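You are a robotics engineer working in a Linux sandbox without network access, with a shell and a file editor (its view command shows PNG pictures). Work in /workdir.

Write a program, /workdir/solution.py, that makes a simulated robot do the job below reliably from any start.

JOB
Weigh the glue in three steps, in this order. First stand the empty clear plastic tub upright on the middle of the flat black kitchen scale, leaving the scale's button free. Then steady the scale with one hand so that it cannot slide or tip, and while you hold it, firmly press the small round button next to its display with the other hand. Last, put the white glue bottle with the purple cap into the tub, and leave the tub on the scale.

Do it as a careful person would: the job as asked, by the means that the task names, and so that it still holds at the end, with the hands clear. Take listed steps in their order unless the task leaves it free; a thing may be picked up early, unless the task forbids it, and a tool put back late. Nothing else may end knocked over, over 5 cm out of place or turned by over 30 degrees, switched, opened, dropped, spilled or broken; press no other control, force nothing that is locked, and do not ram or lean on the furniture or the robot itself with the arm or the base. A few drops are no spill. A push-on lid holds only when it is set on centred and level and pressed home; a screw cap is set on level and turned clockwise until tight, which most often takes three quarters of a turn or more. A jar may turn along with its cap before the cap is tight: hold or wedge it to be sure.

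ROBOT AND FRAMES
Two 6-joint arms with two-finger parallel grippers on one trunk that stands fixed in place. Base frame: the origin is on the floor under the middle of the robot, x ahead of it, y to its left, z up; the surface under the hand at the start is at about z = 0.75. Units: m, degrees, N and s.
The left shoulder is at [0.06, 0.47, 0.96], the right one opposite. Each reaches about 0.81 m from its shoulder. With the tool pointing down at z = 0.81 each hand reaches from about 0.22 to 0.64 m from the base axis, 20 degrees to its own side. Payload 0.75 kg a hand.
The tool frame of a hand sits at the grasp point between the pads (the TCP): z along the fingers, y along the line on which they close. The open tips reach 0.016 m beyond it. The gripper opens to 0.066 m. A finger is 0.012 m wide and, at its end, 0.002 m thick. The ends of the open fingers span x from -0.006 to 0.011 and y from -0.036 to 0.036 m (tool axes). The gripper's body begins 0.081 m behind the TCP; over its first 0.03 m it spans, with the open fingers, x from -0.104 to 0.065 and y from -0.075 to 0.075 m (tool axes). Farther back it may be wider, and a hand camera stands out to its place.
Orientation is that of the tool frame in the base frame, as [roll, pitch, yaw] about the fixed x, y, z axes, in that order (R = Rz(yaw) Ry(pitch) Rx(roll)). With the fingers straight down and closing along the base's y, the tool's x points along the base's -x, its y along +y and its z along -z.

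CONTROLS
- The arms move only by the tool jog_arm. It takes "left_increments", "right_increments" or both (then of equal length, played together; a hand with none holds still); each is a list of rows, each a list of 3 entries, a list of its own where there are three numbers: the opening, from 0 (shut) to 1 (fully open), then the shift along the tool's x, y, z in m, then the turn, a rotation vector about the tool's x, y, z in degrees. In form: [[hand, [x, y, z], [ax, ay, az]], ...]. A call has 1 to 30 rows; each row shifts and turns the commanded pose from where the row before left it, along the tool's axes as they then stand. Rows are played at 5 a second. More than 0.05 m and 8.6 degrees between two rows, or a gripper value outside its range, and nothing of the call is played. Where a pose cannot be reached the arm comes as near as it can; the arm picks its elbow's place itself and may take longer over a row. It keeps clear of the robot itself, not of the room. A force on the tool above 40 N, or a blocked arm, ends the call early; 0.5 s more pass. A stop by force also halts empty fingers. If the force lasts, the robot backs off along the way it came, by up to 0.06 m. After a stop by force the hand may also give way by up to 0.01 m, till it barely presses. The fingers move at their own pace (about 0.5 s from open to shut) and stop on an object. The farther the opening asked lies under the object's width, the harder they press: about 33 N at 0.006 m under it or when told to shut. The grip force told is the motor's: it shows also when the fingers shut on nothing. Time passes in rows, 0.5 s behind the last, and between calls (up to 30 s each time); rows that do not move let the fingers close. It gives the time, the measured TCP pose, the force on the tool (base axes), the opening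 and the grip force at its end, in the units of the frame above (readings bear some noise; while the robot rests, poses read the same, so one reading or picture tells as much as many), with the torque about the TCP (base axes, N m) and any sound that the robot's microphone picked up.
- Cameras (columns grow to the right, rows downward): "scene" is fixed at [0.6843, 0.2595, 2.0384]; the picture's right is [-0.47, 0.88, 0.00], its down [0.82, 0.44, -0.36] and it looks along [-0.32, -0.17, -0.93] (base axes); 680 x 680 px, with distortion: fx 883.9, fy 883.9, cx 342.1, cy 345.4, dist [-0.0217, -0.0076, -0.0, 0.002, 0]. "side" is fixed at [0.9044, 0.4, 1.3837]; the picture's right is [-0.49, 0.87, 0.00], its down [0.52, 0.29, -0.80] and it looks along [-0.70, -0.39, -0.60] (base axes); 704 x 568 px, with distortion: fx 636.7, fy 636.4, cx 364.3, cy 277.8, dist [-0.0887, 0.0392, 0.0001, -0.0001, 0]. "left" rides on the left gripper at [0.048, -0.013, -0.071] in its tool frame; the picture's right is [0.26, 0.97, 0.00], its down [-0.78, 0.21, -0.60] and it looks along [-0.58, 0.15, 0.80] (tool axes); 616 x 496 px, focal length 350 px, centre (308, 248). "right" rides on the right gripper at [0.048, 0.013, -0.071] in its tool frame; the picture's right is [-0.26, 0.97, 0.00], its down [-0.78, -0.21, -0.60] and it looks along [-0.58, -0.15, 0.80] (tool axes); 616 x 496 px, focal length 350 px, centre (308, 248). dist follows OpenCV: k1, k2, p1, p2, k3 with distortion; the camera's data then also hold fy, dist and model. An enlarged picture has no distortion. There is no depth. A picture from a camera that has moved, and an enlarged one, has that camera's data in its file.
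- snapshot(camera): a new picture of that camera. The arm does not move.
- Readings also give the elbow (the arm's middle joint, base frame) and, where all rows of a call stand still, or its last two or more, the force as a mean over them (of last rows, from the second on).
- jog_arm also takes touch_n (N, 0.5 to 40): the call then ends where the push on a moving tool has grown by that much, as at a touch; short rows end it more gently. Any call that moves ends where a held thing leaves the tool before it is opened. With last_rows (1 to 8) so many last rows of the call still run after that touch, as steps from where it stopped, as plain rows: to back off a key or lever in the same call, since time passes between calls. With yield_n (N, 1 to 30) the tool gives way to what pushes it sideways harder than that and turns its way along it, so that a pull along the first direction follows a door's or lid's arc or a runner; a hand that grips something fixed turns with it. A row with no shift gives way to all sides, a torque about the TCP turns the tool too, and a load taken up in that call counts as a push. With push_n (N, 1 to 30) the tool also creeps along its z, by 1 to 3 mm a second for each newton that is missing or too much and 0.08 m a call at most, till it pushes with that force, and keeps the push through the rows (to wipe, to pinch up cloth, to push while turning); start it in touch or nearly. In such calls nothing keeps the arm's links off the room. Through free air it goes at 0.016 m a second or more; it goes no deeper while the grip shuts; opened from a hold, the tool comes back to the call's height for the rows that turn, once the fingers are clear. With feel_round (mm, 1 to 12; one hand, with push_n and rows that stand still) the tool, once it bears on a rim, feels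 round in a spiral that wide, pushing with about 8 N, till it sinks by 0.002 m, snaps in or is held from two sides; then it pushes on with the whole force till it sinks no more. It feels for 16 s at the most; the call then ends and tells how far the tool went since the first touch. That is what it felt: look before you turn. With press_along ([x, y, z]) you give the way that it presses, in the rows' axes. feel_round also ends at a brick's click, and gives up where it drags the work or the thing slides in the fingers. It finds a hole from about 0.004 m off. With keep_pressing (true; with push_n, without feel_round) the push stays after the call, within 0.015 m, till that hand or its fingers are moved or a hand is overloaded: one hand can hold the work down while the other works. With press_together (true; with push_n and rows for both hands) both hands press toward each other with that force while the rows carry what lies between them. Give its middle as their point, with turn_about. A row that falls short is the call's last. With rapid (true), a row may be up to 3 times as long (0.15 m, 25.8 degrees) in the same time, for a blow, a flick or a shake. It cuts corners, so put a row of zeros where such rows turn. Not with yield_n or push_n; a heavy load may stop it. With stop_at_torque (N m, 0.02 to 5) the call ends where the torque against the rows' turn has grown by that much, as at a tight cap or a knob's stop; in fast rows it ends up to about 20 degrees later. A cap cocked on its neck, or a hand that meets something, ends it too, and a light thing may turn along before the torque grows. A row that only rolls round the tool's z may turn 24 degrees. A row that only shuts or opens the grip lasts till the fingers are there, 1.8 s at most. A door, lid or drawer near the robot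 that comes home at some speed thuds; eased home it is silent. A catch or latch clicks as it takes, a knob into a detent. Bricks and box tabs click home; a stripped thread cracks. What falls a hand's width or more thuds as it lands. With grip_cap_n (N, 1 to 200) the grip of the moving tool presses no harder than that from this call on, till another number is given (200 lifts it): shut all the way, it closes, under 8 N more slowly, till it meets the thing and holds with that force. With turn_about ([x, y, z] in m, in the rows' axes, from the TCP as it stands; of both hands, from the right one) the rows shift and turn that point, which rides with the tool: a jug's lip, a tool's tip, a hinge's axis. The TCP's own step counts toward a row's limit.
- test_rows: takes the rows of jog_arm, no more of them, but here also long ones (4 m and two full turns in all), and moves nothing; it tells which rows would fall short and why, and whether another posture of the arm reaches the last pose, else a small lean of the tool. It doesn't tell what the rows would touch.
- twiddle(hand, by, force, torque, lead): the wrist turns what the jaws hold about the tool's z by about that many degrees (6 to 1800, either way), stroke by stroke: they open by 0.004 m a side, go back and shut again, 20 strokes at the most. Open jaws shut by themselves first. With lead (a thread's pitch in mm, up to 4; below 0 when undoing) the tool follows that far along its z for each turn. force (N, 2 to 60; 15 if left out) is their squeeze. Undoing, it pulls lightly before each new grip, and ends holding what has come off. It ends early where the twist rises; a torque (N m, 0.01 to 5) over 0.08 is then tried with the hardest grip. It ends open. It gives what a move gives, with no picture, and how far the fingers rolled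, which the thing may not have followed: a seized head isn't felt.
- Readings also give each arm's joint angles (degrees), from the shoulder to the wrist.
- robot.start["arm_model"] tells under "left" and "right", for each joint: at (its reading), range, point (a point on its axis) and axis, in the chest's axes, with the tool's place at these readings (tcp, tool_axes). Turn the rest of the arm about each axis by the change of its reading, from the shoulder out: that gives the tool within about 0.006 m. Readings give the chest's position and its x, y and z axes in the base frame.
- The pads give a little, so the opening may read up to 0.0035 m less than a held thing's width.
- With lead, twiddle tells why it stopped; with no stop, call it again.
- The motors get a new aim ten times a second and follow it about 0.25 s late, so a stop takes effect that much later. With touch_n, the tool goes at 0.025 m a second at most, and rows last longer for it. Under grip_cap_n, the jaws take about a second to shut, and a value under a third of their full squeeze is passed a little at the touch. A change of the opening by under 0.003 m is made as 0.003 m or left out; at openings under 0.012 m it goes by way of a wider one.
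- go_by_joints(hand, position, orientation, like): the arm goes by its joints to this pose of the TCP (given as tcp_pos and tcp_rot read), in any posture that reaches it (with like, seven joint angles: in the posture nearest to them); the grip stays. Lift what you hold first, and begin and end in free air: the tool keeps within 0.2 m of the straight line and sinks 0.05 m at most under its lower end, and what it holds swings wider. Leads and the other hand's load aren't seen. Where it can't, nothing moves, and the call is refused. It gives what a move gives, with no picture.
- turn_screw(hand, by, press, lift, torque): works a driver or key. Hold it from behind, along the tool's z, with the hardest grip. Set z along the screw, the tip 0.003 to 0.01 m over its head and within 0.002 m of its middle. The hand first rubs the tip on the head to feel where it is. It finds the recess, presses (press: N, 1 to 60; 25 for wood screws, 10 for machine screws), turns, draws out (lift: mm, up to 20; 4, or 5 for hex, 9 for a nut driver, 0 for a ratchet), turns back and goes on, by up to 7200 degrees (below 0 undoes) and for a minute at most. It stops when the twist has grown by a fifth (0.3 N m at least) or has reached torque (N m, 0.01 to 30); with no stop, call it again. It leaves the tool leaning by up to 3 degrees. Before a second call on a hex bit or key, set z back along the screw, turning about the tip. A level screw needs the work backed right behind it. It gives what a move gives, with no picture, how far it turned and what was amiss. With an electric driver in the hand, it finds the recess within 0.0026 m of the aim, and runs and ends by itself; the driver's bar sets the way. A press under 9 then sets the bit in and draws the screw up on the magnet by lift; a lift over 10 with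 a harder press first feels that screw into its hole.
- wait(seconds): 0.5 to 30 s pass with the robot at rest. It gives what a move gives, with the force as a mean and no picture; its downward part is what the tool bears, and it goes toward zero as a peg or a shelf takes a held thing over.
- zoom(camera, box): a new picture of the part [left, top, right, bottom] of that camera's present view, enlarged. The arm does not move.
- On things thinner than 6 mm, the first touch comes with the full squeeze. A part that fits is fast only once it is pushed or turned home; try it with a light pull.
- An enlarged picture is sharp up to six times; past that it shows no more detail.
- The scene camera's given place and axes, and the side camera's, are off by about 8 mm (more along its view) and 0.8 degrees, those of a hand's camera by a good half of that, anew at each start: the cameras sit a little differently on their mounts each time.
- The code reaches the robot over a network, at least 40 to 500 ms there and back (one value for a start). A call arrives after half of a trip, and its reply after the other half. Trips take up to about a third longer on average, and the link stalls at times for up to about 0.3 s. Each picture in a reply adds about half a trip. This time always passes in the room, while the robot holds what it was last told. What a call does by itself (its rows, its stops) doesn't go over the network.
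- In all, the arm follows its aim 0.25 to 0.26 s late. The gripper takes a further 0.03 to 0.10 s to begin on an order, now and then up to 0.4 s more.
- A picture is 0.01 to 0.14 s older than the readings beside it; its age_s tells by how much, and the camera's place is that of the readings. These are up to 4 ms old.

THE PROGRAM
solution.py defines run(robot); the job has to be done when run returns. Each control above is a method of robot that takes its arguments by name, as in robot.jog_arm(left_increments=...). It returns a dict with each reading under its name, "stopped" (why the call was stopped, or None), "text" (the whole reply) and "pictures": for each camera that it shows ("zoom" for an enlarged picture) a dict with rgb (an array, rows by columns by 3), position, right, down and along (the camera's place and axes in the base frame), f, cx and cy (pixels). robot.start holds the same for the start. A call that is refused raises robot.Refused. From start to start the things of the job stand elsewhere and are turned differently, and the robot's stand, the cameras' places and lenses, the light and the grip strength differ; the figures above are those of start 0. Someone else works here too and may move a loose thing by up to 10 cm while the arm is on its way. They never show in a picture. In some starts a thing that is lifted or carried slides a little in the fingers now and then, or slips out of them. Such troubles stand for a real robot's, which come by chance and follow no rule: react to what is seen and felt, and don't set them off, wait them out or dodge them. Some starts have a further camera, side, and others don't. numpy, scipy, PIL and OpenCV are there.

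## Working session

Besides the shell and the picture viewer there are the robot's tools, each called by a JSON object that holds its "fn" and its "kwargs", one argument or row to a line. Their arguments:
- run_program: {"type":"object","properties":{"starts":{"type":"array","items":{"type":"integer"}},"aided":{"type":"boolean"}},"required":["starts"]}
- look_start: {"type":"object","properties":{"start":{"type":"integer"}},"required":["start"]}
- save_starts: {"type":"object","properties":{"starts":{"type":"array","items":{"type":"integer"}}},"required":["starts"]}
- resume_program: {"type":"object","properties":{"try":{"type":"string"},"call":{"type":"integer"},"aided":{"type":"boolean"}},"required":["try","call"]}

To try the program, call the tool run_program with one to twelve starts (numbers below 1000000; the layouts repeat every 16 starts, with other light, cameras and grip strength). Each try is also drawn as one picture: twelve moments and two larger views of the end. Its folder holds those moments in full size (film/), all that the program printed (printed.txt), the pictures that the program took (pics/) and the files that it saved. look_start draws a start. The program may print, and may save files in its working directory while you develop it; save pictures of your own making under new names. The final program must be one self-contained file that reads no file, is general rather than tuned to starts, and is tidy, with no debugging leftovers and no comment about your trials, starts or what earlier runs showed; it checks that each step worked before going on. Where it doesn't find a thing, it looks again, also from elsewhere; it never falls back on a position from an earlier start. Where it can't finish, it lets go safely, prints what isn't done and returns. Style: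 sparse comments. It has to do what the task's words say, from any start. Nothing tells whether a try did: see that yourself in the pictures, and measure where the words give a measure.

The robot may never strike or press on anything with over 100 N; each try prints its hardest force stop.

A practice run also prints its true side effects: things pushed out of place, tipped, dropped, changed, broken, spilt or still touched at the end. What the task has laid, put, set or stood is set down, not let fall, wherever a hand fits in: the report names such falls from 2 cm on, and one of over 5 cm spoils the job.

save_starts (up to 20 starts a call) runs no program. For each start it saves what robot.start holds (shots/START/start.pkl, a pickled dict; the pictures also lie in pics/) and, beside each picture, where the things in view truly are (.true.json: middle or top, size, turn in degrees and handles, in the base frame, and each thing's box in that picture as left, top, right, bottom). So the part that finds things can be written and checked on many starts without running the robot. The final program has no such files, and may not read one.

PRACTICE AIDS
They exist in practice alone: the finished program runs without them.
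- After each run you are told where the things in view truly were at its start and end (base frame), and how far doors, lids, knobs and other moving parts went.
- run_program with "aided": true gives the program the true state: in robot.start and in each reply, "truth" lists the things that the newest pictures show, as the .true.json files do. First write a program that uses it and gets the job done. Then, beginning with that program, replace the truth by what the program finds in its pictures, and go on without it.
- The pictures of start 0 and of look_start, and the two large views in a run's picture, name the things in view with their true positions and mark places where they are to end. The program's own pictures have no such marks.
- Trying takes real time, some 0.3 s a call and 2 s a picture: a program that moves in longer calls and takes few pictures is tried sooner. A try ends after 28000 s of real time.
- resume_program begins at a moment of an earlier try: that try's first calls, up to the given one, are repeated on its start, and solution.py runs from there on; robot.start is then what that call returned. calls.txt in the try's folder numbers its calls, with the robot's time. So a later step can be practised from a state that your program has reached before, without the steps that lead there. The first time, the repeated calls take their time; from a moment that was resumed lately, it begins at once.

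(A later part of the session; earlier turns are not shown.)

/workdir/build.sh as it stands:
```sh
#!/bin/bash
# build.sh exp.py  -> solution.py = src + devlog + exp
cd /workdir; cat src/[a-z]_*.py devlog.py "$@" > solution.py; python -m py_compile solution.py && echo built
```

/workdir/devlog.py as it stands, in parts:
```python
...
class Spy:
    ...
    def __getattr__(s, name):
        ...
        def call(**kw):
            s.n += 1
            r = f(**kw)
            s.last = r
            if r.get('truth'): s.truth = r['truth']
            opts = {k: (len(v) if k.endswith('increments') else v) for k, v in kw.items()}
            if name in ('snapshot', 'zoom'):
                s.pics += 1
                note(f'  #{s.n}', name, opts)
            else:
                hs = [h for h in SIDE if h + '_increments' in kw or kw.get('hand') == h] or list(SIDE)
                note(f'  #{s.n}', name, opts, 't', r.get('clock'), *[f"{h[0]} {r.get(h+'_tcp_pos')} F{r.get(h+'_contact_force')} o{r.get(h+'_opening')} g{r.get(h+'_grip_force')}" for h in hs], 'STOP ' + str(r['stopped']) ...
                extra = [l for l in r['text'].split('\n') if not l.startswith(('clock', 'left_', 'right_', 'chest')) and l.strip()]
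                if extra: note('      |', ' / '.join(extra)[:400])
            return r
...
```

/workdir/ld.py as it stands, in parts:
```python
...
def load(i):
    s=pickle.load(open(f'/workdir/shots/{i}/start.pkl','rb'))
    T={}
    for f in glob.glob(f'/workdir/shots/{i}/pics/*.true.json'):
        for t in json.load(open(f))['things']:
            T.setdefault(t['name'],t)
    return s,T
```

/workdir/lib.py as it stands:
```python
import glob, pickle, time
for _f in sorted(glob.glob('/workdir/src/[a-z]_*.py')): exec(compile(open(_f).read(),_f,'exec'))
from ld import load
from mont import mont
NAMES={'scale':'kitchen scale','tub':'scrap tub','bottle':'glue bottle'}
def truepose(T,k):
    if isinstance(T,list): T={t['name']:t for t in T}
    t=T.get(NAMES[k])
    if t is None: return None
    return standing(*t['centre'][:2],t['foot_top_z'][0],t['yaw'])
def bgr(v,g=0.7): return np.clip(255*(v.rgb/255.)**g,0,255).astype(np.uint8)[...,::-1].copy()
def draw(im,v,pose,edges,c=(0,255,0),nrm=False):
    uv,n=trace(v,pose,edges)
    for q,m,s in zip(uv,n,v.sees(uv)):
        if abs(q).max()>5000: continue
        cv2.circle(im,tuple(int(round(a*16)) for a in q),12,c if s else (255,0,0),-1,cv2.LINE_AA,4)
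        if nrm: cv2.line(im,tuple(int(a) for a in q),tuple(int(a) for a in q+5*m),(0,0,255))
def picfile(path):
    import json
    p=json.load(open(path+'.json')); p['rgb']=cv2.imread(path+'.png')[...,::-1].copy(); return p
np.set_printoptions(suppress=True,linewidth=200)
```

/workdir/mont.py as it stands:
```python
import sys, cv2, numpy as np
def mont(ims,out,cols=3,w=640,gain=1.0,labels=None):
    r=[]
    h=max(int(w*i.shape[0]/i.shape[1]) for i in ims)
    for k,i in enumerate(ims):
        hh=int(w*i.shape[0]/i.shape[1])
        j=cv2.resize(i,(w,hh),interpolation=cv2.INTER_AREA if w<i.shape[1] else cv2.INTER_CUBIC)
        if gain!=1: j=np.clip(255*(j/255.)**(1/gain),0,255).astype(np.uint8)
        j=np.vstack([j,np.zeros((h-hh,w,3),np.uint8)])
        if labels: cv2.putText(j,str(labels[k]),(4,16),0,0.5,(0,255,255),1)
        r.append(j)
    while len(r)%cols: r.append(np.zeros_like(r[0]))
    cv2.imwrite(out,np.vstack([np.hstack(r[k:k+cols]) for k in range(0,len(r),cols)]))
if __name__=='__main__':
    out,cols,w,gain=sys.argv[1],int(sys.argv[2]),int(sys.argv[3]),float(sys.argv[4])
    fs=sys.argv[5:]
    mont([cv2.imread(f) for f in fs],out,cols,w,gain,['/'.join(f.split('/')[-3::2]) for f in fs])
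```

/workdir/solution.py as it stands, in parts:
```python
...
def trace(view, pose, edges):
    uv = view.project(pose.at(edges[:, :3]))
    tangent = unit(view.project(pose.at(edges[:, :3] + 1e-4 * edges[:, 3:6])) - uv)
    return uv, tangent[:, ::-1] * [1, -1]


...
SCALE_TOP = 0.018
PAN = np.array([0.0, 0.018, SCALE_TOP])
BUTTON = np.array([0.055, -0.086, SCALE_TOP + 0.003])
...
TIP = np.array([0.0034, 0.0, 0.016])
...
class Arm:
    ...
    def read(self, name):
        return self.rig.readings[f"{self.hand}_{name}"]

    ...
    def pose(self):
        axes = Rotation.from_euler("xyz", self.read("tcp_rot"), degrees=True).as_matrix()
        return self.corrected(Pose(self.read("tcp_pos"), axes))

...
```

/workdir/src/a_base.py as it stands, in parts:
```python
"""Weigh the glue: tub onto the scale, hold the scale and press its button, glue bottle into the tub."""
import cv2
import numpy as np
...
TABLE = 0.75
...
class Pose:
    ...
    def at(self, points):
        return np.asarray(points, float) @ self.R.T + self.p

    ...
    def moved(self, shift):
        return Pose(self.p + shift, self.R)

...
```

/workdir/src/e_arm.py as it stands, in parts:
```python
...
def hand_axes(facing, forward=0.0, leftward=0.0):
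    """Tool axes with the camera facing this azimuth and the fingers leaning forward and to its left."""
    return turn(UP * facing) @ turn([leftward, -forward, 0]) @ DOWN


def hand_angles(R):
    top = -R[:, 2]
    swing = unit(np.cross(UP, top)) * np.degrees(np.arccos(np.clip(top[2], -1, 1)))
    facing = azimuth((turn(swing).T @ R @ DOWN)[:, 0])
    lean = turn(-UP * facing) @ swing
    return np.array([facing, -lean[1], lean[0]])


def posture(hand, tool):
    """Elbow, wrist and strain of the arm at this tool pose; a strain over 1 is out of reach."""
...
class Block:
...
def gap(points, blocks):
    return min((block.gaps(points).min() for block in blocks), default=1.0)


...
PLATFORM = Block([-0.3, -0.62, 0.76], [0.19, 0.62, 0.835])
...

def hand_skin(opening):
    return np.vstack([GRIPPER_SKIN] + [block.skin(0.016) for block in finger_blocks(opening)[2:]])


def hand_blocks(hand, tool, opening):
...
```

```bash
cd /workdir && cut -c1-330 runs/005_start0/trace.txt; ls runs/005_start0/pics | grep png | tr '\n' ' '
```

```text
  #1 jog_arm {'left_increments': 12} t 3.1 l [0.2957, 0.5963, 1.075] F[-9.1, -5.5, -7.0] o0.0659 g0.0 
      | left joints allow a turn about the tool's z of: [160.0, -180.0]
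  #2 snapshot {'camera': 'left'}
mount [0.0452, -0.0142, -0.0697] 0.9832
  #3 jog_arm {'right_increments': 14} t 7.6 r [0.2967, -0.5983, 1.0731] F[-9.5, 6.1, -9.5] o0.0659 g0.0 
      | right joints allow a turn about the tool's z of: [180.0, -160.0]
  #4 snapshot {'camera': 'right'}
mount [0.0524, 0.0138, -0.0764] 0.9504
  #5 snapshot {'camera': 'scene'}
scale [0.3776, -0.0239, 0.7602] -46.4348 0.9537 1.0 true [0.376, -0.022, 0.75] -46.0
tub [0.3889, 0.3232, 0.7507] 0.3189 0.9904 1.0 true [0.39, 0.328, 0.75] -180.0
glue bottle [0.3662, -0.2786, 0.7535] 102.7877 0.893 1.0 true [0.367, -0.275, 0.75] 103.0
strain 0
  #6 jog_arm {'left_increments': 13} t 12.9 l [0.3, 0.1359, 0.9872] F[-8.4, 10.9, -3.5] o0.0659 g0.1 
      | left joints allow a turn about the tool's z of: [150.0, -190.0]
  #7 jog_arm {'left_increments': 1} t 13.9 l [0.3013, 0.1249, 0.9918] F[-8.4, 12.2, -5.3] o0.0659 g0.1 
      | left joints allow a turn about the tool's z of: [150.0, -190.0]
  #8 zoom {'camera': 'left', 'box': [104, 0, 490, 235]}
left [0.383, -0.0157, 0.7426] [-0.9286, 0.333, -1.36] 0.9422 1.0
offset [-0.0022, -0.0004, 0.0055]
  #9 jog_arm {'left_increments': 13} t 17.8 l [0.3007, 0.5947, 1.0669] F[-9.3, -6.3, -9.8] o0.0659 g0.1 
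      | left joints allow a turn about the tool's z of: [160.0, -180.0]
strain 0
  #10 jog_arm {'right_increments': 12} t 21.0 r [0.2933, -0.1493, 0.9879] F[-8.2, -11.0, -3.6] o0.0659 g0.0 
      | right joints allow a turn about the tool's z of: [190.0, -150.0]
  #11 zoom {'camera': 'right', 'box': [144, 0, 492, 249]}
right [0.3814, -0.0205, 0.7505] [0.0047, 0.0096, 2.0489] 0.927 1.0
offset [-0.0007, -0.0045, -0.0005]
strain 0.7614
  #12 jog_arm {'left_increments': 8} t 23.8 l [0.3944, 0.3912, 0.9058] F[3.5, 0.3, 5.7] o0.0659 g0.0 
      | left joints allow a turn about the tool's z of: [200.0, -150.0]
  #13 jog_arm {'left_increments': 1} t 24.8 l [0.3931, 0.3875, 0.9005] F[3.6, 0.0, 7.8] o0.0659 g0.3 
      | left joints allow a turn about the tool's z of: [200.0, -150.0]
  #14 snapshot {'camera': 'left'}
tub [0.3894, 0.3271, 0.7538] 0.3028 0.2577 0.9745 0.3241
  #15 jog_arm {'left_increments': 2} t 26.5 l [0.3923, 0.3865, 0.8474] F[3.2, -0.9, 6.5] o0.0659 g0.1 
      | left joints allow a turn about the tool's z of: [200.0, -140.0]
  #16 snapshot {'camera': 'left'}
tub [0.394, 0.3257, 0.7576] 0.0277 0.2127 0.7338 0.2574
  #17 jog_arm {'left_increments': 5, 'touch_n': 8} t 29.6 l [0.3927, 0.3889, 0.8001] F[3.0, -2.4, 6.7] o0.0659 g0.1 
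      | left joints allow a turn about the tool's z of: [210.0, -140.0]
  #18 snapshot {'camera': 'left'}
tub [0.3898, 0.3258, 0.7546] -0.124 0.5453 0.9286 0.2021
  #19 jog_arm {'left_increments': 2} t 31.6 l [0.3924, 0.3891, 0.7994] F[-0.3, 1.6, 7.3] o0.0059 g32.6 
      | left joints allow a turn about the tool's z of: [210.0, -140.0]
  #20 snapshot {'camera': 'left'}
tub [0.3898, 0.3258, 0.7546] -0.124 0.5453 0.0 0.0 {'name': 'scrap tub', 'centre': [0.39, 0.332, 0.785], 'size': [0.19, 0.13, 0.07], 'yaw': -180.0, 'tilt': 0, 'foot_top_z': [0.75, 0.82]}
  #21 jog_arm {'left_increments': 3} t 33.4 l [0.3832, 0.3916, 0.827] F[-2.9, 0.6, -11.5] o0.0026 g32.5 
      | left joints allow a turn about the tool's z of: [200.0, -150.0]
  #22 jog_arm {'left_increments': 2} t 34.6 l [0.3921, 0.3895, 0.8415] F[-2.5, 2.8, -11.7] o0.0026 g33.3 
      | left joints allow a turn about the tool's z of: [200.0, -140.0]
  #23 snapshot {'camera': 'left'}
tub [0.3886, 0.3286, 0.7919] 179.5433 0.6224 0.0 0.0 {'name': 'scrap tub', 'centre': [0.39, 0.334, 0.82], 'size': [0.19, 0.13, 0.07], 'yaw': -180.0, 'tilt': 8, 'foot_top_z': [0.776, 0.863]}
  #24 snapshot {'camera': 'side'}
strain 0.3428
  #25 jog_arm {'left_increments': 17} t 39.7 l [0.4403, 0.0356, 0.8509] F[-14.4, 17.5, -1.3] o0.0026 g32.6 
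      | left joints allow a turn about the tool's z of: [180.0, -160.0]
  #26 jog_arm {'left_increments': 1} t 40.7 l [0.4357, 0.0324, 0.841] F[-10.4, 11.8, 1.8] o0.0026 g33.6 
      | left joints allow a turn about the tool's z of: [180.0, -160.0]
  #27 zoom {'camera': 'right', 'box': [118, 0, 508, 300]}
tub [0.3965, -0.0024, 0.7859] 134.9108 8.3528 0.9232 0.7373 {'name': 'scrap tub', 'centre': [0.394, -0.005, 0.82], 'size': [0.19, 0.13, 0.07], 'yaw': 134.0, 'tilt': 7, 'foot_top_z': [0.776, 0.864]}
scale [0.3764, -0.0218, 0.7502] -46.0118 0.2385 0.9476 0.6474
  #28 snapshot {'camera': 'left'}
  #29 jog_arm {'left_increments': 2, 'touch_n': 4} t 42.8 l [0.4351, 0.0321, 0.8377] F[-7.3, 8.8, 2.4] o0.0026 g32.9 
      | left joints allow a turn about the tool's z of: [180.0, -160.0]
  #30 jog_arm {'left_increments': 2, 'touch_n': 4} t 44.0 l [0.4352, 0.0312, 0.8348] F[-5.6, 6.7, 2.8] o0.0026 g33.3 
      | left joints allow a turn about the tool's z of: [180.0, -160.0]
  #31 jog_arm {'left_increments': 2, 'touch_n': 4} t 45.1 l [0.4358, 0.0303, 0.8314] F[-4.7, 4.5, 3.2] o0.0026 g33.6 
      | left joints allow a turn about the tool's z of: [180.0, -160.0]
  #32 jog_arm {'left_increments': 2, 'touch_n': 4} t 46.4 l [0.4346, 0.0318, 0.83] F[-11.6, 13.5, -2.3] o0.0026 g33.4 STOP stopped in row 2 (left hand): the force on the tool changed by as much as was asked; the commanded pose now lies on the row's line, as far along as the tool got
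      | left joints allow a turn about the tool's z of: [180.0, -160.0] / stopped in row 2 (left hand): the force on the tool changed by as much as was asked; the commanded pose now lies on the row's line, as far along as the tool got
touched
  #33 jog_arm {'left_increments': 2, 'touch_n': 4} t 47.6 l [0.435, 0.0311, 0.8303] F[-3.9, 6.2, 0.6] o0.0026 g33.1 
      | left joints allow a turn about the tool's z of: [180.0, -160.0]
  #34 jog_arm {'left_increments': 2, 'touch_n': 4} t 49.0 l [0.4352, 0.0307, 0.8304] F[-5.5, 7.8, -0.2] o0.0026 g33.3 STOP stopped in row 2 (left hand): the force on the tool changed by as much as was asked; the commanded pose now lies on the row's line, as far along as the tool got
      | left joints allow a turn about the tool's z of: [180.0, -160.0] / stopped in row 2 (left hand): the force on the tool changed by as much as was asked; the commanded pose now lies on the row's line, as far along as the tool got
touched
  #35 jog_arm {'left_increments': 2, 'touch_n': 4} t 50.1 l [0.4355, 0.0305, 0.8303] F[1.4, -0.6, 1.6] o0.0026 g33.0 
      | left joints allow a turn about the tool's z of: [180.0, -160.0]
  #36 jog_arm {'left_increments': 2, 'touch_n': 4} t 51.8 l [0.4358, 0.0293, 0.8303] F[1.7, -1.7, -1.7] o0.0026 g32.9 STOP stopped in row 2 (left hand): the force on the tool changed by as much as was asked; the commanded pose now lies on the row's line, as far along as the tool got
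      | left joints allow a turn about the tool's z of: [180.0, -160.0] / stopped in row 2 (left hand): the force on the tool changed by as much as was asked; the commanded pose now lies on the row's line, as far along as the tool got
touched
  #37 jog_arm {'left_increments': 2, 'touch_n': 4} t 53.0 l [0.4341, 0.0307, 0.8296] F[-8.1, 7.9, -1.2] o0.0026 g32.4 STOP stopped in row 2 (left hand): the force on the tool changed by as much as was asked; the commanded pose now lies on the row's line, as far along as the tool got
      | left joints allow a turn about the tool's z of: [180.0, -160.0] / stopped in row 2 (left hand): the force on the tool changed by as much as was asked; the commanded pose now lies on the row's line, as far along as the tool got
touched
  #38 jog_arm {'left_increments': 2, 'touch_n': 4} t 54.2 l [0.4344, 0.0304, 0.8298] F[-4.5, 4.9, 2.9] o0.0026 g33.2 
      | left joints allow a turn about the tool's z of: [180.0, -160.0]
  #39 snapshot {'camera': 'right'}
  #40 jog_arm {'left_increments': 2} t 56.6 l [0.4349, 0.0307, 0.8297] F[-1.9, 3.9, -0.8] o0.0396 g0.2 
      | left joints allow a turn about the tool's z of: [180.0, -160.0]
  #41 jog_arm {'left_increments': 4} t 58.2 l [0.4318, 0.0333, 0.8879] F[-2.4, 2.8, -9.4] o0.0396 g0.1 
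      | left joints allow a turn about the tool's z of: [180.0, -160.0]
  #42 jog_arm {'left_increments': 16} t 62.2 l [0.2986, 0.6003, 1.0692] F[-9.8, -5.6, -8.7] o0.0396 g0.1 
      | left joints allow a turn about the tool's z of: [160.0, -180.0]
  #43 zoom {'camera': 'scene', 'box': [154, 282, 395, 516]}
{'name': 'scrap tub', 'centre': [0.394, -0.006, 0.803], 'size': [0.19, 0.13, 0.07], 'yaw': 134.0, 'tilt': 0, 'foot_top_z': [0.768, 0.838]}
  #44 jog_arm {'left_increments': 2} t 64.0 l [0.2988, 0.6022, 1.0697] F[-1.6, -3.0, -0.7] o0.0 g25.4 
      | left joints allow a turn about the tool's z of: [160.0, -180.0]
  #45 jog_arm {'right_increments': 2} t 65.5 r [0.2945, -0.1446, 0.9893] F[1.0, 1.1, 1.2] o0.0 g25.2 
      | right joints allow a turn about the tool's z of: [190.0, -150.0]
strain 1.3354 0
  #46 jog_arm {'left_increments': 21} t 69.6 l [0.2844, 0.0144, 0.9531] F[-6.1, 13.3, -1.1] o0.0 g26.1 
      | left hand out of reach, approached as far as the arm can: row 16 (row 16: joint 5 at its end (1 is at the shoulder); short by 0.014 m and 1.0 degrees) / left joints allow a turn about the tool's z of: [280.0, -60.0]
  #47 jog_arm {'left_increments': 10} t 70.5 l [0.2835, 0.0116, 0.9438] F[-5.3, 11.3, 0.8] o0.0 g25.9 
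      | left hand out of reach, approached as far as the arm can: row 1 (row 1: the arm would meet the other arm; short by 0.005 m and 0.0 degrees) / left joints allow a turn about the tool's z of: [100.0, -60.0]
  #48 jog_arm {'left_increments': 10} t 71.5 l [0.2835, 0.0114, 0.9438] F[-4.9, 9.0, 1.8] o0.0 g26.1 
      | left hand out of reach, approached as far as the arm can: row 1 (row 1: the arm would meet the other arm; short by 0.014 m and 0.0 degrees) / left joints allow a turn about the tool's z of: [100.0, -60.0]
  #49 jog_arm {'left_increments': 10} t 72.5 l [0.2835, 0.0113, 0.9438] F[-3.8, 8.8, 0.8] o0.0 g25.6 
      | left hand out of reach, approached as far as the arm can: row 1 (row 1: the arm would meet the other arm; short by 0.014 m and 0.0 degrees) / left joints allow a turn about the tool's z of: [100.0, -60.0]
  #50 jog_arm {'left_increments': 10} t 73.5 l [0.2834, 0.0111, 0.9439] F[-4.2, 7.8, 1.7] o0.0 g26.3 
      | left hand out of reach, approached as far as the arm can: row 1 (row 1: the arm would meet the other arm; short by 0.014 m and 0.0 degrees) / left joints allow a turn about the tool's z of: [100.0, -60.0]
  #51 snapshot {'camera': 'left'}
scale [0.3746, -0.0205, 0.7501] -45.8522 0.041 0.6124 0.1009
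  #52 jog_arm {'left_increments': 17} t 74.9 l [0.2833, 0.0107, 0.9437] F[-3.9, 7.4, 1.7] o0.0 g26.0 
      | left hand out of reach, approached as far as the arm can: row 1 (row 1: the arm would meet the other arm; short by 0.01 m and 0.0 degrees) / left joints allow a turn about the tool's z of: [100.0, -60.0]
  #53 jog_arm {'left_increments': 12} t 75.9 l [0.2833, 0.0106, 0.9437] F[-2.9, 6.2, 1.7] o0.0 g26.5 
      | left hand out of reach, approached as far as the arm can: row 1 (row 1: the arm would meet the other arm; short by 0.013 m and 0.0 degrees) / left joints allow a turn about the tool's z of: [100.0, -60.0]
  #54 jog_arm {'left_increments': 12} t 76.9 l [0.2832, 0.0105, 0.9437] F[-2.5, 5.1, 1.4] o0.0 g25.6 
      | left hand out of reach, approached as far as the arm can: row 1 (row 1: the arm would meet the other arm; short by 0.014 m and 0.0 degrees) / left joints allow a turn about the tool's z of: [100.0, -60.0]
  #55 jog_arm {'left_increments': 12} t 77.9 l [0.2832, 0.0104, 0.9436] F[-1.9, 5.6, 2.5] o0.0 g25.8 
      | left hand out of reach, approached as far as the arm can: row 1 (row 1: the arm would meet the other arm; short by 0.014 m and 0.0 degrees) / left joints allow a turn about the tool's z of: [100.0, -60.0]
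  #56 jog_arm {'left_increments': 12} t 78.9 l [0.2832, 0.0104, 0.9436] F[-1.7, 6.3, 2.8] o0.0 g25.9 
      | left hand out of reach, approached as far as the arm can: row 1 (row 1: the arm would meet the other arm; short by 0.014 m and 0.0 degrees) / left joints allow a turn about the tool's z of: [100.0, -60.0]
  #57 jog_arm {'left_increments': 10, 'push_n': 10, 'keep_pressing': True, 'press_along': [0.0314107590781283, -0.3598191714267145, 0.9324931785744754]} t 81.7 l [0.2819, 0.0116, 0.8844] F[17.4, -32.7, 0.5] o0.0 g25.4 
      | left joints allow a turn about the tool's z of: [280.0, -60.0]
tip [-0.0969, -0.0491, 0.1251]
  #58 snapshot {'camera': 'left'}
  #59 jog_arm {'right_increments': 9} t 83.1 r [0.3023, -0.1418, 0.9857] F[-7.8, -12.1, -6.4] o0.0 g25.5 
      | right hand out of reach, approached as far as the arm can: row 1 (row 1: the arm would meet the other arm; short by 0.004 m and 2.0 degrees) / right joints allow a turn about the tool's z of: [180.0, -160.0]
  #60 jog_arm {'right_increments': 12} t 84.1 r [0.304, -0.1416, 0.9813] F[-6.5, -10.3, -2.4] o0.0 g25.2 
      | right hand out of reach, approached as far as the arm can: row 1 (row 1: the arm would meet the other arm; short by 0.009 m and 2.0 degrees) / right joints allow a turn about the tool's z of: [180.0, 0.0]
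  #61 jog_arm {'right_increments': 12} t 85.0 r [0.3038, -0.1408, 0.9817] F[-5.0, -8.2, -0.2] o0.0 g26.0 
      | right hand out of reach, approached as far as the arm can: row 1 (row 1: the arm would meet the other arm; short by 0.014 m and 3.0 degrees) / right joints allow a turn about the tool's z of: [180.0, 0.0]
  #62 jog_arm {'right_increments': 12} t 86.0 r [0.3039, -0.1406, 0.9818] F[-5.5, -7.7, -1.0] o0.0 g25.8 
      | right hand out of reach, approached as far as the arm can: row 1 (row 1: the arm would meet the other arm; short by 0.014 m and 3.0 degrees) / right joints allow a turn about the tool's z of: [180.0, 0.0]
  #63 jog_arm {'right_increments': 12} t 87.0 r [0.304, -0.1404, 0.9819] F[-5.0, -6.6, -0.1] o0.0 g25.2 
      | right hand out of reach, approached as far as the arm can: row 1 (row 1: the arm would meet the other arm; short by 0.014 m and 3.0 degrees) / right joints allow a turn about the tool's z of: [180.0, 0.0]
  #64 snapshot {'camera': 'right'}
scale [0.3763, -0.0215, 0.7514] -45.9922 0.6312 0.8271 0.8053
  #65 jog_arm {'right_increments': 20} t 88.4 r [0.3041, -0.1403, 0.9819] F[-4.0, -6.1, 0.9] o0.0 g25.8 
      | right hand out of reach, approached as far as the arm can: row 1 (row 1: the arm would meet the other arm; short by 0.01 m and 2.0 degrees) / right joints allow a turn about the tool's z of: [180.0, 0.0]
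  #66 jog_arm {'right_increments': 13} t 89.4 r [0.3042, -0.1401, 0.982] F[-3.7, -6.9, 0.5] o0.0 g25.3 
      | right hand out of reach, approached as far as the arm can: row 1 (row 1: the arm would meet the other arm; short by 0.014 m and 3.0 degrees) / right joints allow a turn about the tool's z of: [180.0, 0.0]
  #67 jog_arm {'right_increments': 13} t 90.4 r [0.3043, -0.14, 0.9821] F[-2.8, -6.0, -0.1] o0.0 g25.3 
      | right hand out of reach, approached as far as the arm can: row 1 (row 1: the arm would meet the other arm; short by 0.015 m and 3.0 degrees) / right joints allow a turn about the tool's z of: [180.0, 0.0]
  #68 jog_arm {'right_increments': 13} t 91.4 r [0.3043, -0.1399, 0.9821] F[-3.6, -5.9, 1.0] o0.0 g26.0 
      | right hand out of reach, approached as far as the arm can: row 1 (row 1: the arm would meet the other arm; short by 0.015 m and 3.0 degrees) / right joints allow a turn about the tool's z of: [180.0, 0.0]
  #69 jog_arm {'right_increments': 13} t 92.4 r [0.3043, -0.1398, 0.9821] F[-3.3, -4.6, 0.3] o0.0 g25.9 
      | right hand out of reach, approached as far as the arm can: row 1 (row 1: the arm would meet the other arm; short by 0.014 m and 3.0 degrees) / right joints allow a turn about the tool's z of: [180.0, 0.0]
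  #70 snapshot {'camera': 'right'}
scale [0.3762, -0.0216, 0.7513] -46.0148 0.6387 0.8235 0.8105 tip [0.04, -0.1345, 0.2149]
  #71 jog_arm {'right_increments': 10, 'push_n': 12, 'keep_pressing': True, 'press_along': [0.2486898871648548, 0.0726231322468449, 0.9658567288602329]} t 93.8 r [0.3041, -0.1397, 0.9822] F[-3.5, -5.2, -0.8] o0.0 g25.1 
      | right hand out of reach, approached as far as the arm can: row 1 (row 1: the arm would meet the robot's body; short by 0.0 m and 0.0 degrees) / right joints allow a turn about the tool's z of: [180.0, 0.0]
  #72 snapshot {'camera': 'right'}
scale [0.3763, -0.0215, 0.7514] -46.0656 0.6248 0.8317 0.8105 tip [0.04, -0.1347, 0.2149] {'name': 'kitchen scale tare button', 'centre': [0.352, -0.121, 0.769], 'handles': [[0.352, -0.121, 0.771]], 'moves': 'slides', 'axis': [0.0, 0.0, -1.0], 'now': -0.0, 'shut_open': [0.0, 0.002]}
left [0.2818, 0.0116, 0.8726] [8.4, -17.3, -2.0]
  #73 snapshot {'camera': 'side'}
  #74 jog_arm {'right_increments': 11} t 96.4 r [0.3263, -0.1244, 0.9539] F[8.2, 13.1, 1.2] o0.0 g0.1 STOP stopped in row 5 (right hand): the force on the tool passed its limit at 40 N (the readings are from after the stop) (hand on the other arm); the commanded pose is now the measured one
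      | right joints allow a turn about the tool's z of: [50.0, 0.0] / the left forearm leant on something, up to 32 N / stops so far: 1, the hardest at 40 N / stopped in row 5 (right hand): the force on the tool passed its limit at 40 N (the readings are from after the stop) (hand on the other arm); the commanded pose is now th
  #75 snapshot {'camera': 'right'}
  #76 jog_arm {'left_increments': 6} t 97.8 l [0.2941, 0.0227, 0.8623] F[5.8, -12.1, -0.5] o0.0 g25.7 
      | left hand out of reach, approached as far as the arm can: row 1 (row 1: the arm would meet the other arm; short by 0.017 m and 0.0 degrees) / left joints allow a turn about the tool's z of: [280.0, -60.0] / stops so far: 1, the hardest at 40 N
  #77 jog_arm {'left_increments': 16} t 101.7 l [0.2943, 0.6026, 1.0696] F[-9.1, -5.7, -8.3] o0.0 g25.9 
      | left joints allow a turn about the tool's z of: [160.0, -180.0] / stops so far: 1, the hardest at 40 N
  #78 jog_arm {'right_increments': 4} t 103.3 r [0.3486, -0.1146, 1.0403] F[-9.7, -18.5, -8.6] o0.0 g0.1 
      | right joints allow a turn about the tool's z of: [160.0, -190.0] / stops so far: 1, the hardest at 40 N
  #79 jog_arm {'right_increments': 2} t 105.7 r [0.3489, -0.1141, 1.0413] F[-4.8, -7.5, -5.3] o0.0659 g0.0 
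      | right joints allow a turn about the tool's z of: [160.0, -190.0] / stops so far: 1, the hardest at 40 N
  #80 jog_arm {'right_increments': 9} t 108.3 r [0.3346, -0.2889, 0.9648] F[1.8, 1.3, 7.8] o0.0659 g0.0 
      | right joints allow a turn about the tool's z of: [170.0, -180.0] / stops so far: 1, the hardest at 40 N
  #81 jog_arm {'right_increments': 1} t 109.4 r [0.3339, -0.2921, 0.958] F[-0.3, 2.0, 7.9] o0.0659 g0.1 
      | right joints allow a turn about the tool's z of: [170.0, -180.0] / stops so far: 1, the hardest at 40 N
  #82 snapshot {'camera': 'right'}
bottle [0.3671, -0.2752, 0.749] 106.7626 0.5488 0.8224 0.7092 {'name': 'glue bottle', 'centre': [0.367, -0.275, 0.837], 'size': [0.066, 0.042, 0.175], 'yaw': 103.0, 'tilt': 0, 'foot_top_z': [0.75, 0.925]}
  #83 jog_arm {'right_increments': 7} t 112.1 r [0.3632, -0.2756, 0.8834] F[-9.5, -5.8, 3.4] o0.0659 g0.1 
      | right joints allow a turn about the tool's z of: [170.0, -180.0] / stops so far: 1, the hardest at 40 N
  #84 jog_arm {'right_increments': 1} t 113.1 r [0.3682, -0.2732, 0.8871] F[-10.5, -7.9, 0.9] o0.0659 g0.0 
      | right joints allow a turn about the tool's z of: [160.0, -180.0] / stops so far: 1, the hardest at 40 N
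  #85 snapshot {'camera': 'right'}
bottle [0.3662, -0.2767, 0.75] 104.429 0.7192 0.7357 0.726
  #86 jog_arm {'right_increments': 2} t 115.4 r [0.3721, -0.2696, 0.8922] F[-7.9, -4.0, 2.0] o0.0266 g31.6 
      | right joints allow a turn about the tool's z of: [160.0, -180.0] / stops so far: 1, the hardest at 40 N
  #87 jog_arm {'right_increments': 8} t 117.8 r [0.3662, -0.2735, 0.985] F[0.1, -2.0, -14.9] o0.0266 g31.7 
      | right joints allow a turn about the tool's z of: [170.0, -180.0] / stops so far: 1, the hardest at 40 N
  #88 jog_arm {'right_increments': 2} t 119.0 r [0.367, -0.2708, 1.0041] F[-0.3, 1.7, -13.8] o0.0266 g31.7 
      | right joints allow a turn about the tool's z of: [170.0, -180.0] / stops so far: 1, the hardest at 40 N
  #89 snapshot {'camera': 'right'}
bottle [0.3591, -0.2819, 0.8625] 100.8864 1.4649 0.7392 0.5347 {'name': 'glue bottle', 'centre': [0.361, -0.278, 0.951], 'size': [0.066, 0.042, 0.175], 'yaw': 101.0, 'tilt': 2, 'foot_top_z': [0.862, 1.04]}
  #90 snapshot {'camera': 'side'}
strain 0.2602
  #91 jog_arm {'right_increments': 11} t 122.9 r [0.3963, -0.0061, 1.0222] F[-12.1, -18.2, -9.1] o0.0266 g31.7 
      | right joints allow a turn about the tool's z of: [170.0, -170.0] / stops so far: 1, the hardest at 40 N
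  #92 jog_arm {'right_increments': 2} t 124.1 r [0.3942, -0.0014, 1.0093] F[-7.6, -10.4, -2.6] o0.0266 g31.7 
      | right joints allow a turn about the tool's z of: [170.0, -170.0] / stops so far: 1, the hardest at 40 N
  #93 jog_arm {'right_increments': 6} t 126.0 r [0.3933, 0.001, 0.9366] F[3.2, 4.1, 5.2] o0.0266 g31.5 
      | right joints allow a turn about the tool's z of: [170.0, -180.0] / stops so far: 1, the hardest at 40 N
  #94 jog_arm {'right_increments': 1} t 127.0 r [0.3925, -0.0009, 0.9309] F[2.5, 4.5, 4.5] o0.0266 g31.5 
      | right joints allow a turn about the tool's z of: [170.0, -180.0] / stops so far: 1, the hardest at 40 N
  #95 snapshot {'camera': 'right'}
{'name': 'glue bottle', 'centre': [0.389, -0.009, 0.877], 'size': [0.066, 0.042, 0.175], 'yaw': 123.0, 'tilt': 1, 'foot_top_z': [0.789, 0.966]}
  #96 jog_arm {'right_increments': 9, 'touch_n': 5} t 129.8 r [0.3942, -0.0024, 0.9132] F[-3.0, -5.3, -2.9] o0.0266 g31.3 STOP stopped in row 8 (right hand): the force on the tool changed by as much as was asked; the commanded pose now lies on the row's line, as far along as the tool got
      | right joints allow a turn about the tool's z of: [170.0, -180.0] / stops so far: 1, the hardest at 40 N / stopped in row 8 (right hand): the force on the tool changed by as much as was asked; the commanded pose now lies on the row's line, as far along as the tool got
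  #97 snapshot {'camera': 'side'}
{'name': 'glue bottle', 'centre': [0.391, -0.011, 0.86], 'size': [0.066, 0.042, 0.175], 'yaw': 123.0, 'tilt': 1, 'foot_top_z': [0.772, 0.948]}
  #98 jog_arm {'right_increments': 2} t 132.0 r [0.3945, -0.003, 0.9135] F[-1.0, -3.3, -1.8] o0.0655 g0.1 
      | right joints allow a turn about the tool's z of: [170.0, -180.0] / stops so far: 1, the hardest at 40 N
  #99 jog_arm {'right_increments': 4} t 133.6 r [0.372, -0.0336, 0.9743] F[10.8, 15.5, -0.4] o0.0655 g0.1 
      | right joints allow a turn about the tool's z of: [170.0, -170.0] / stops so far: 1, the hardest at 40 N
  #100 jog_arm {'right_increments': 15} t 137.4 r [0.2989, -0.5963, 1.076] F[-8.8, 6.0, -9.7] o0.0655 g0.0 
      | right joints allow a turn about the tool's z of: [180.0, -160.0] / stops so far: 1, the hardest at 40 N
  #101 zoom {'camera': 'scene', 'box': [154, 282, 395, 516]}
000_left.png 000_right.png 000_scene.png 000_side.png 002_left.png 005_right.png 006_scene.png 010_zoom.png 014_zoom.png 017_left.png 020_left.png 022_left.png 025_left.png 028_left.png 029_side.png 033_zoom.png 034_left.png 047_right.png 053_zoom.png 062_left.png 071_left.png 078_right.png 085_right.png 087_right.png 088_side.png 090_right.png 100_right.png 103_right.png 108_right.png 109_side.png 115_right.png 118_side.png 123_zoom.png 
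```

View /workdir/runs/005_start0/film.png

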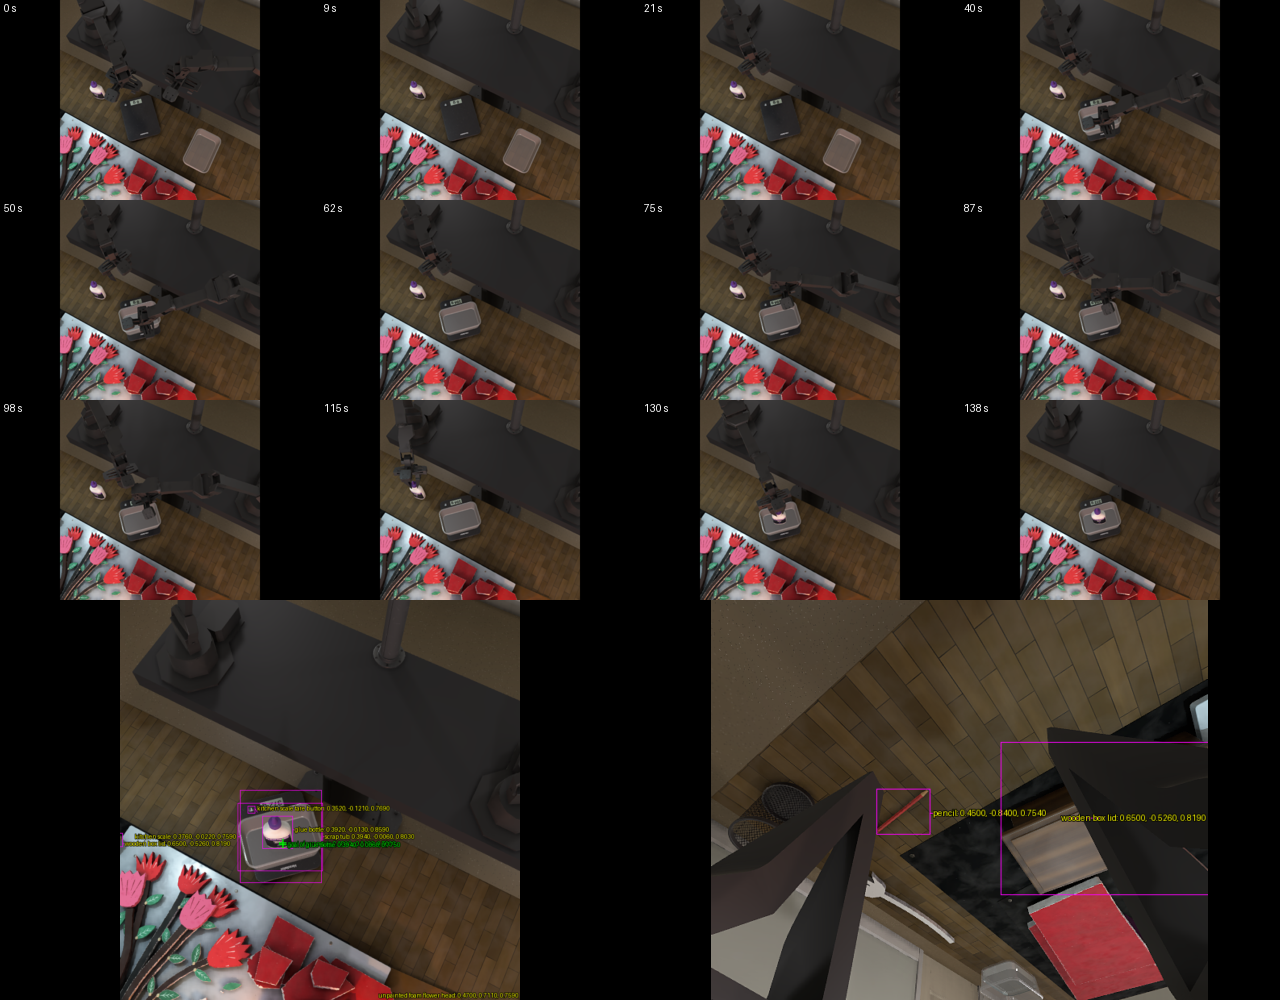

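```bash
cd /workdir && sed -i "s/('clock', 'left_', 'right_', 'chest'))/('clock', 'left_', 'right_', 'chest', 'left joints', 'right joints', 'stopped in', 'stops so'))/; s/'STOP ' + str(r\['stopped'\])/'STOP ' + str(r['stopped'])[:110]/" devlog.py && P=runs/005_start0/pics && python mont.py m0.png 4 480 1.5 $P/017_left.png $P/022_left.png $P/028_left.png $P/029_side.png $P/033_zoom.png $P/034_left.png $P/053_zoom.png $P/100_right.png $P/103_right.png $P/108_right.png $P/115_right.png $P/118_side.png
```

```text
(no output)
```

View /workdir/m0.png

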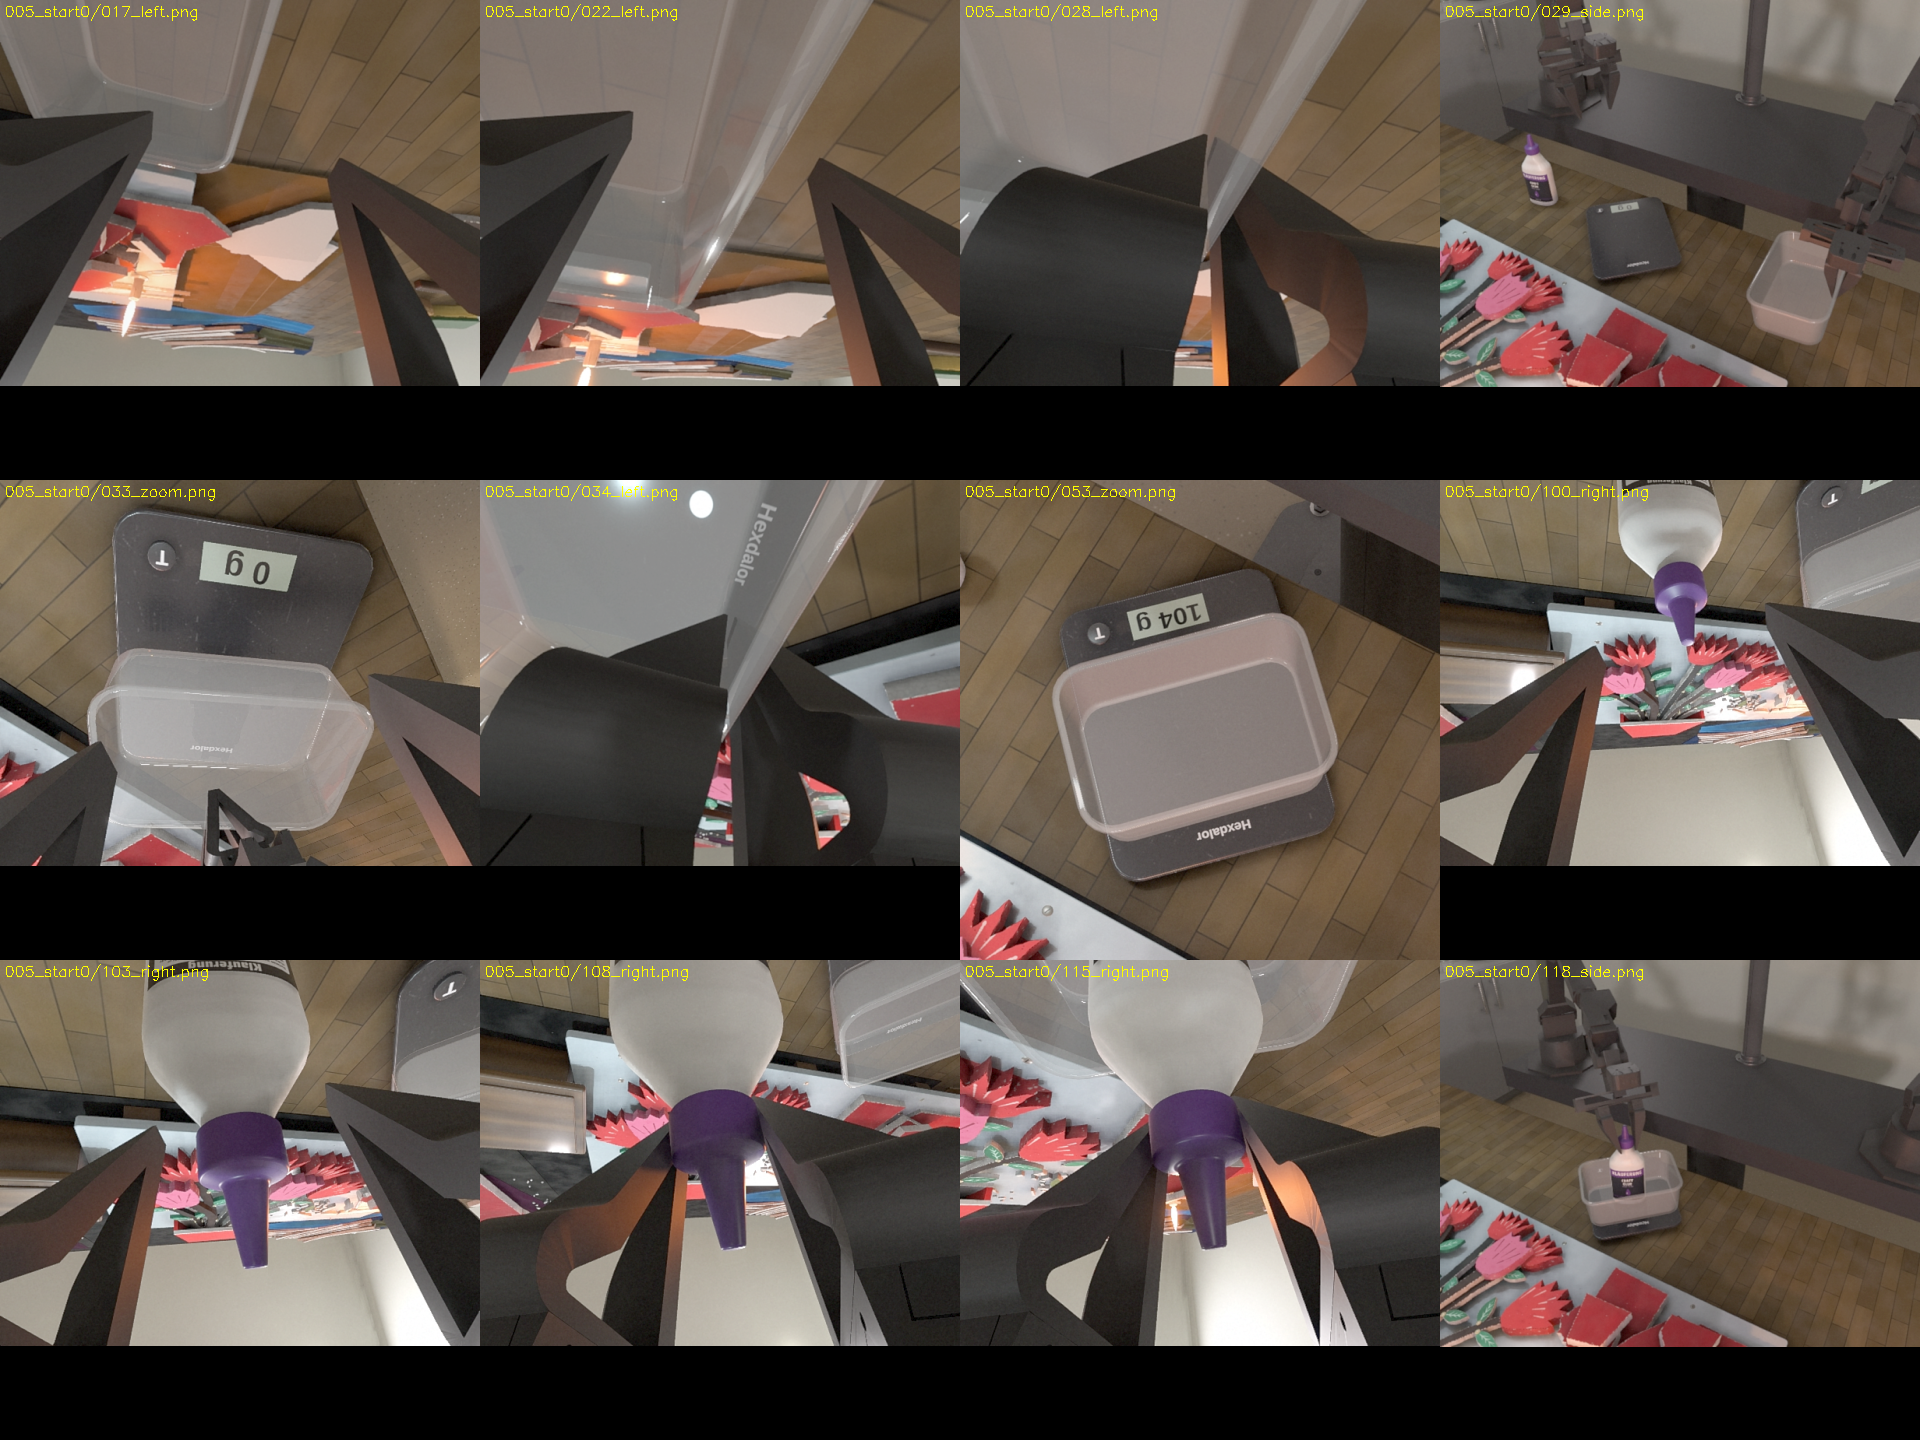

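```bash
cd /workdir && df -h . | tail -1
cat > src/g_plan.py <<'EOF'


# ---------------------------------------------------------------- choosing poses

FURNITURE = [PLATFORM, Block([0.2, -1.0, 0.7], [1.0, 1.0, TABLE])]


def leans(facings, forwards=(0,), leftwards=(0,)):
    return [hand_axes(*angles) for angles in itertools.product(facings, forwards, leftwards)]


def effort(hand, poses, opening, obstacles, room=0.03):
    """How awkward these tool poses are, by the arm's strain and the hand's nearness to obstacles."""
    strain = max(posture(hand, pose)[2] for pose in poses)
    if strain > 1:
        return 100 * strain
    skin = hand_skin(round(opening, 2))
    nearest = gap(np.vstack([pose.at(skin) for pose in poses]), FURNITURE + obstacles)
    return 2 * strain ** 2 + 6 * strain ** 8 + (max(room - nearest, 0) / 0.01) ** 2


def tip_on(point, axes):
    """The tool pose that puts the lowest part of the shut fingertips on this point."""
    lowest = TIP + [np.clip(-0.02 * axes[2, 0], -0.004, 0.004), 0, 0]
    return Pose(point - axes @ lowest, axes)
EOF
sed -i 's/^import cv2$/import functools\nimport itertools\n\nimport cv2/' src/a_base.py
sed -i 's/^def hand_skin(opening):/@functools.cache\ndef hand_skin(opening):/' src/e_arm.py
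cat > t6.py <<'EOF'
exec(open('lib.py').read())
def plan(S,holder,presser,extra=[]):
    tub=[Block([-.095,-.065,0],[.095,.065,.07],S@Pose(PAN))]+extra
    def ranked(hand,point,facings):
        c=[]
        for R in leans(facings,(-30,-20,-10,0,10,20,30),(-30,-20,-10,0,10,20,30)):
            P=tip_on(S.at(point),R); lean=np.degrees(np.arccos(-R[2,2]))
            if lean>38: continue
            c.append((effort(hand,[P,P.moved(-.07*R[:,2])],0,tub,0.025)+(lean/35)**2,P))
        return sorted(c,key=lambda x:x[0])
    A=ranked(holder,[-.06,-.088,SCALE_TOP],range(0,360,20)); B=ranked(presser,BUTTON,S.yaw+90+np.arange(-60,61,15))
    best=None
    for ca,H in A[:120:3]:
        bl=hand_blocks(holder,H,0)
        for cb,K in B[:90:3]:
            if best and ca+cb>best[0]: break
            g=gap(K.at(hand_skin(0)),bl); c=ca+cb+(max(.07-g,0)/.02)**2
            if not best or c<best[0]: best=(c,ca,cb,g,H,K)
    return best
for i in range(16):
    s,T=load(i); S=truepose(T,'scale'); t=time.time()
    c,ca,cb,g,H,K=plan(S,'left','right',[Block([-.033,-.021,0],[.033,.021,.175],truepose(T,'bottle'))])
    print(i,S.p[:2],round(S.yaw),'cost %.1f %.1f %.1f gap %.3f'%(c,ca,cb,g),np.round(hand_angles(H.R)),np.round(hand_angles(K.R)),'strain %.2f %.2f'%(posture('left',H)[2],posture('right',K)[2]),'%.1fs'%(time.time()-t))
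EOF
python t6.py
```

```text
/dev/vda        252G  2.0G   80G   3% /
0 [ 0.376 -0.022] -46 cost 17.0 3.1 11.9 gap 0.042 [-140.  -10.   10.] [-16. -30.  10.] strain 0.39 0.00 0.8s
1 [ 0.434 -0.029] -64 cost 5.4 1.7 2.1 gap 0.044 [-120.    0.   20.] [11. 10. 30.] strain 0.03 0.56 0.7s
2 [0.354 0.004] -72 cost 10.9 2.4 6.4 gap 0.041 [180. -10.  10.] [  3. -10.  30.] strain 0.24 0.13 0.9s
3 [ 0.4   -0.003] -114 cost 10.7 3.1 5.2 gap 0.038 [-120.   30.   10.] [ 6. 30. 10.] strain 0.40 0.40 1.1s
4 [0.477 0.052] -89 cost 8.1 3.2 2.5 gap 0.040 [-160.   -0.   20.] [-59.  -0.  30.] strain 0.57 0.74 1.2s
5 [0.4 0. ] -90 cost 9.1 2.7 2.4 gap 0.030 [  0.  -0. -20.] [30. 30. -0.] strain 0.37 0.71 1.5s
6 [0.394 0.016] -89 cost 8.4 3.0 3.2 gap 0.040 [  0.  -0. -20.] [ 1.  0. 20.] strain 0.44 0.29 1.4s
7 [0.39  0.072] -103 cost 12.9 7.1 5.2 gap 0.055 [-160.   10.   20.] [17. 30. 10.] strain 0.85 0.45 1.1s
8 [ 0.431 -0.053] -112 cost 9.4 1.3 1.1 gap 0.017 [180. -10.  10.] [ 8. 30. -0.] strain 0.45 0.17 1.2s
9 [ 0.346 -0.037] -111 cost 20.0 0.9 11.2 gap 0.014 [-20.  10. -10.] [-81. -10.  10.] strain 0.30 0.88 0.7s
10 [ 0.427 -0.034] -95 cost 12.5 1.7 7.9 gap 0.036 [-160.  -10.   20.] [-35. -10.  20.] strain 0.57 0.57 1.1s
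11 [0.352 0.074] -101 cost 17.2 3.5 12.5 gap 0.049 [180.  -0.  10.] [-26. -20.  30.] strain 0.65 0.64 0.8s
12 [0.341 0.02 ] -113 cost 11.6 2.7 6.5 gap 0.039 [-20.   0. -20.] [-23.  -0.  20.] strain 0.22 0.55 0.8s
13 [0.324 0.038] -97 cost 14.0 5.9 2.7 gap 0.024 [ -0. -10. -30.] [-7. -0.  0.] strain 0.42 0.06 1.1s
14 [0.361 0.066] -96 cost 15.3 3.6 5.3 gap 0.019 [180.  -0.  10.] [-6. -0. 20.] strain 0.62 0.29 0.9s
15 [0.432 0.041] -109 cost 12.1 3.8 1.6 gap 0.018 [180.  -0.  10.] [-19.  30.  20.] strain 0.73 0.50 0.8s/workdir/t6.py:7: RuntimeWarning: invalid value encountered in arccos
  P=tip_on(S.at(point),R); lean=np.degrees(np.arccos(-R[2,2]))
```

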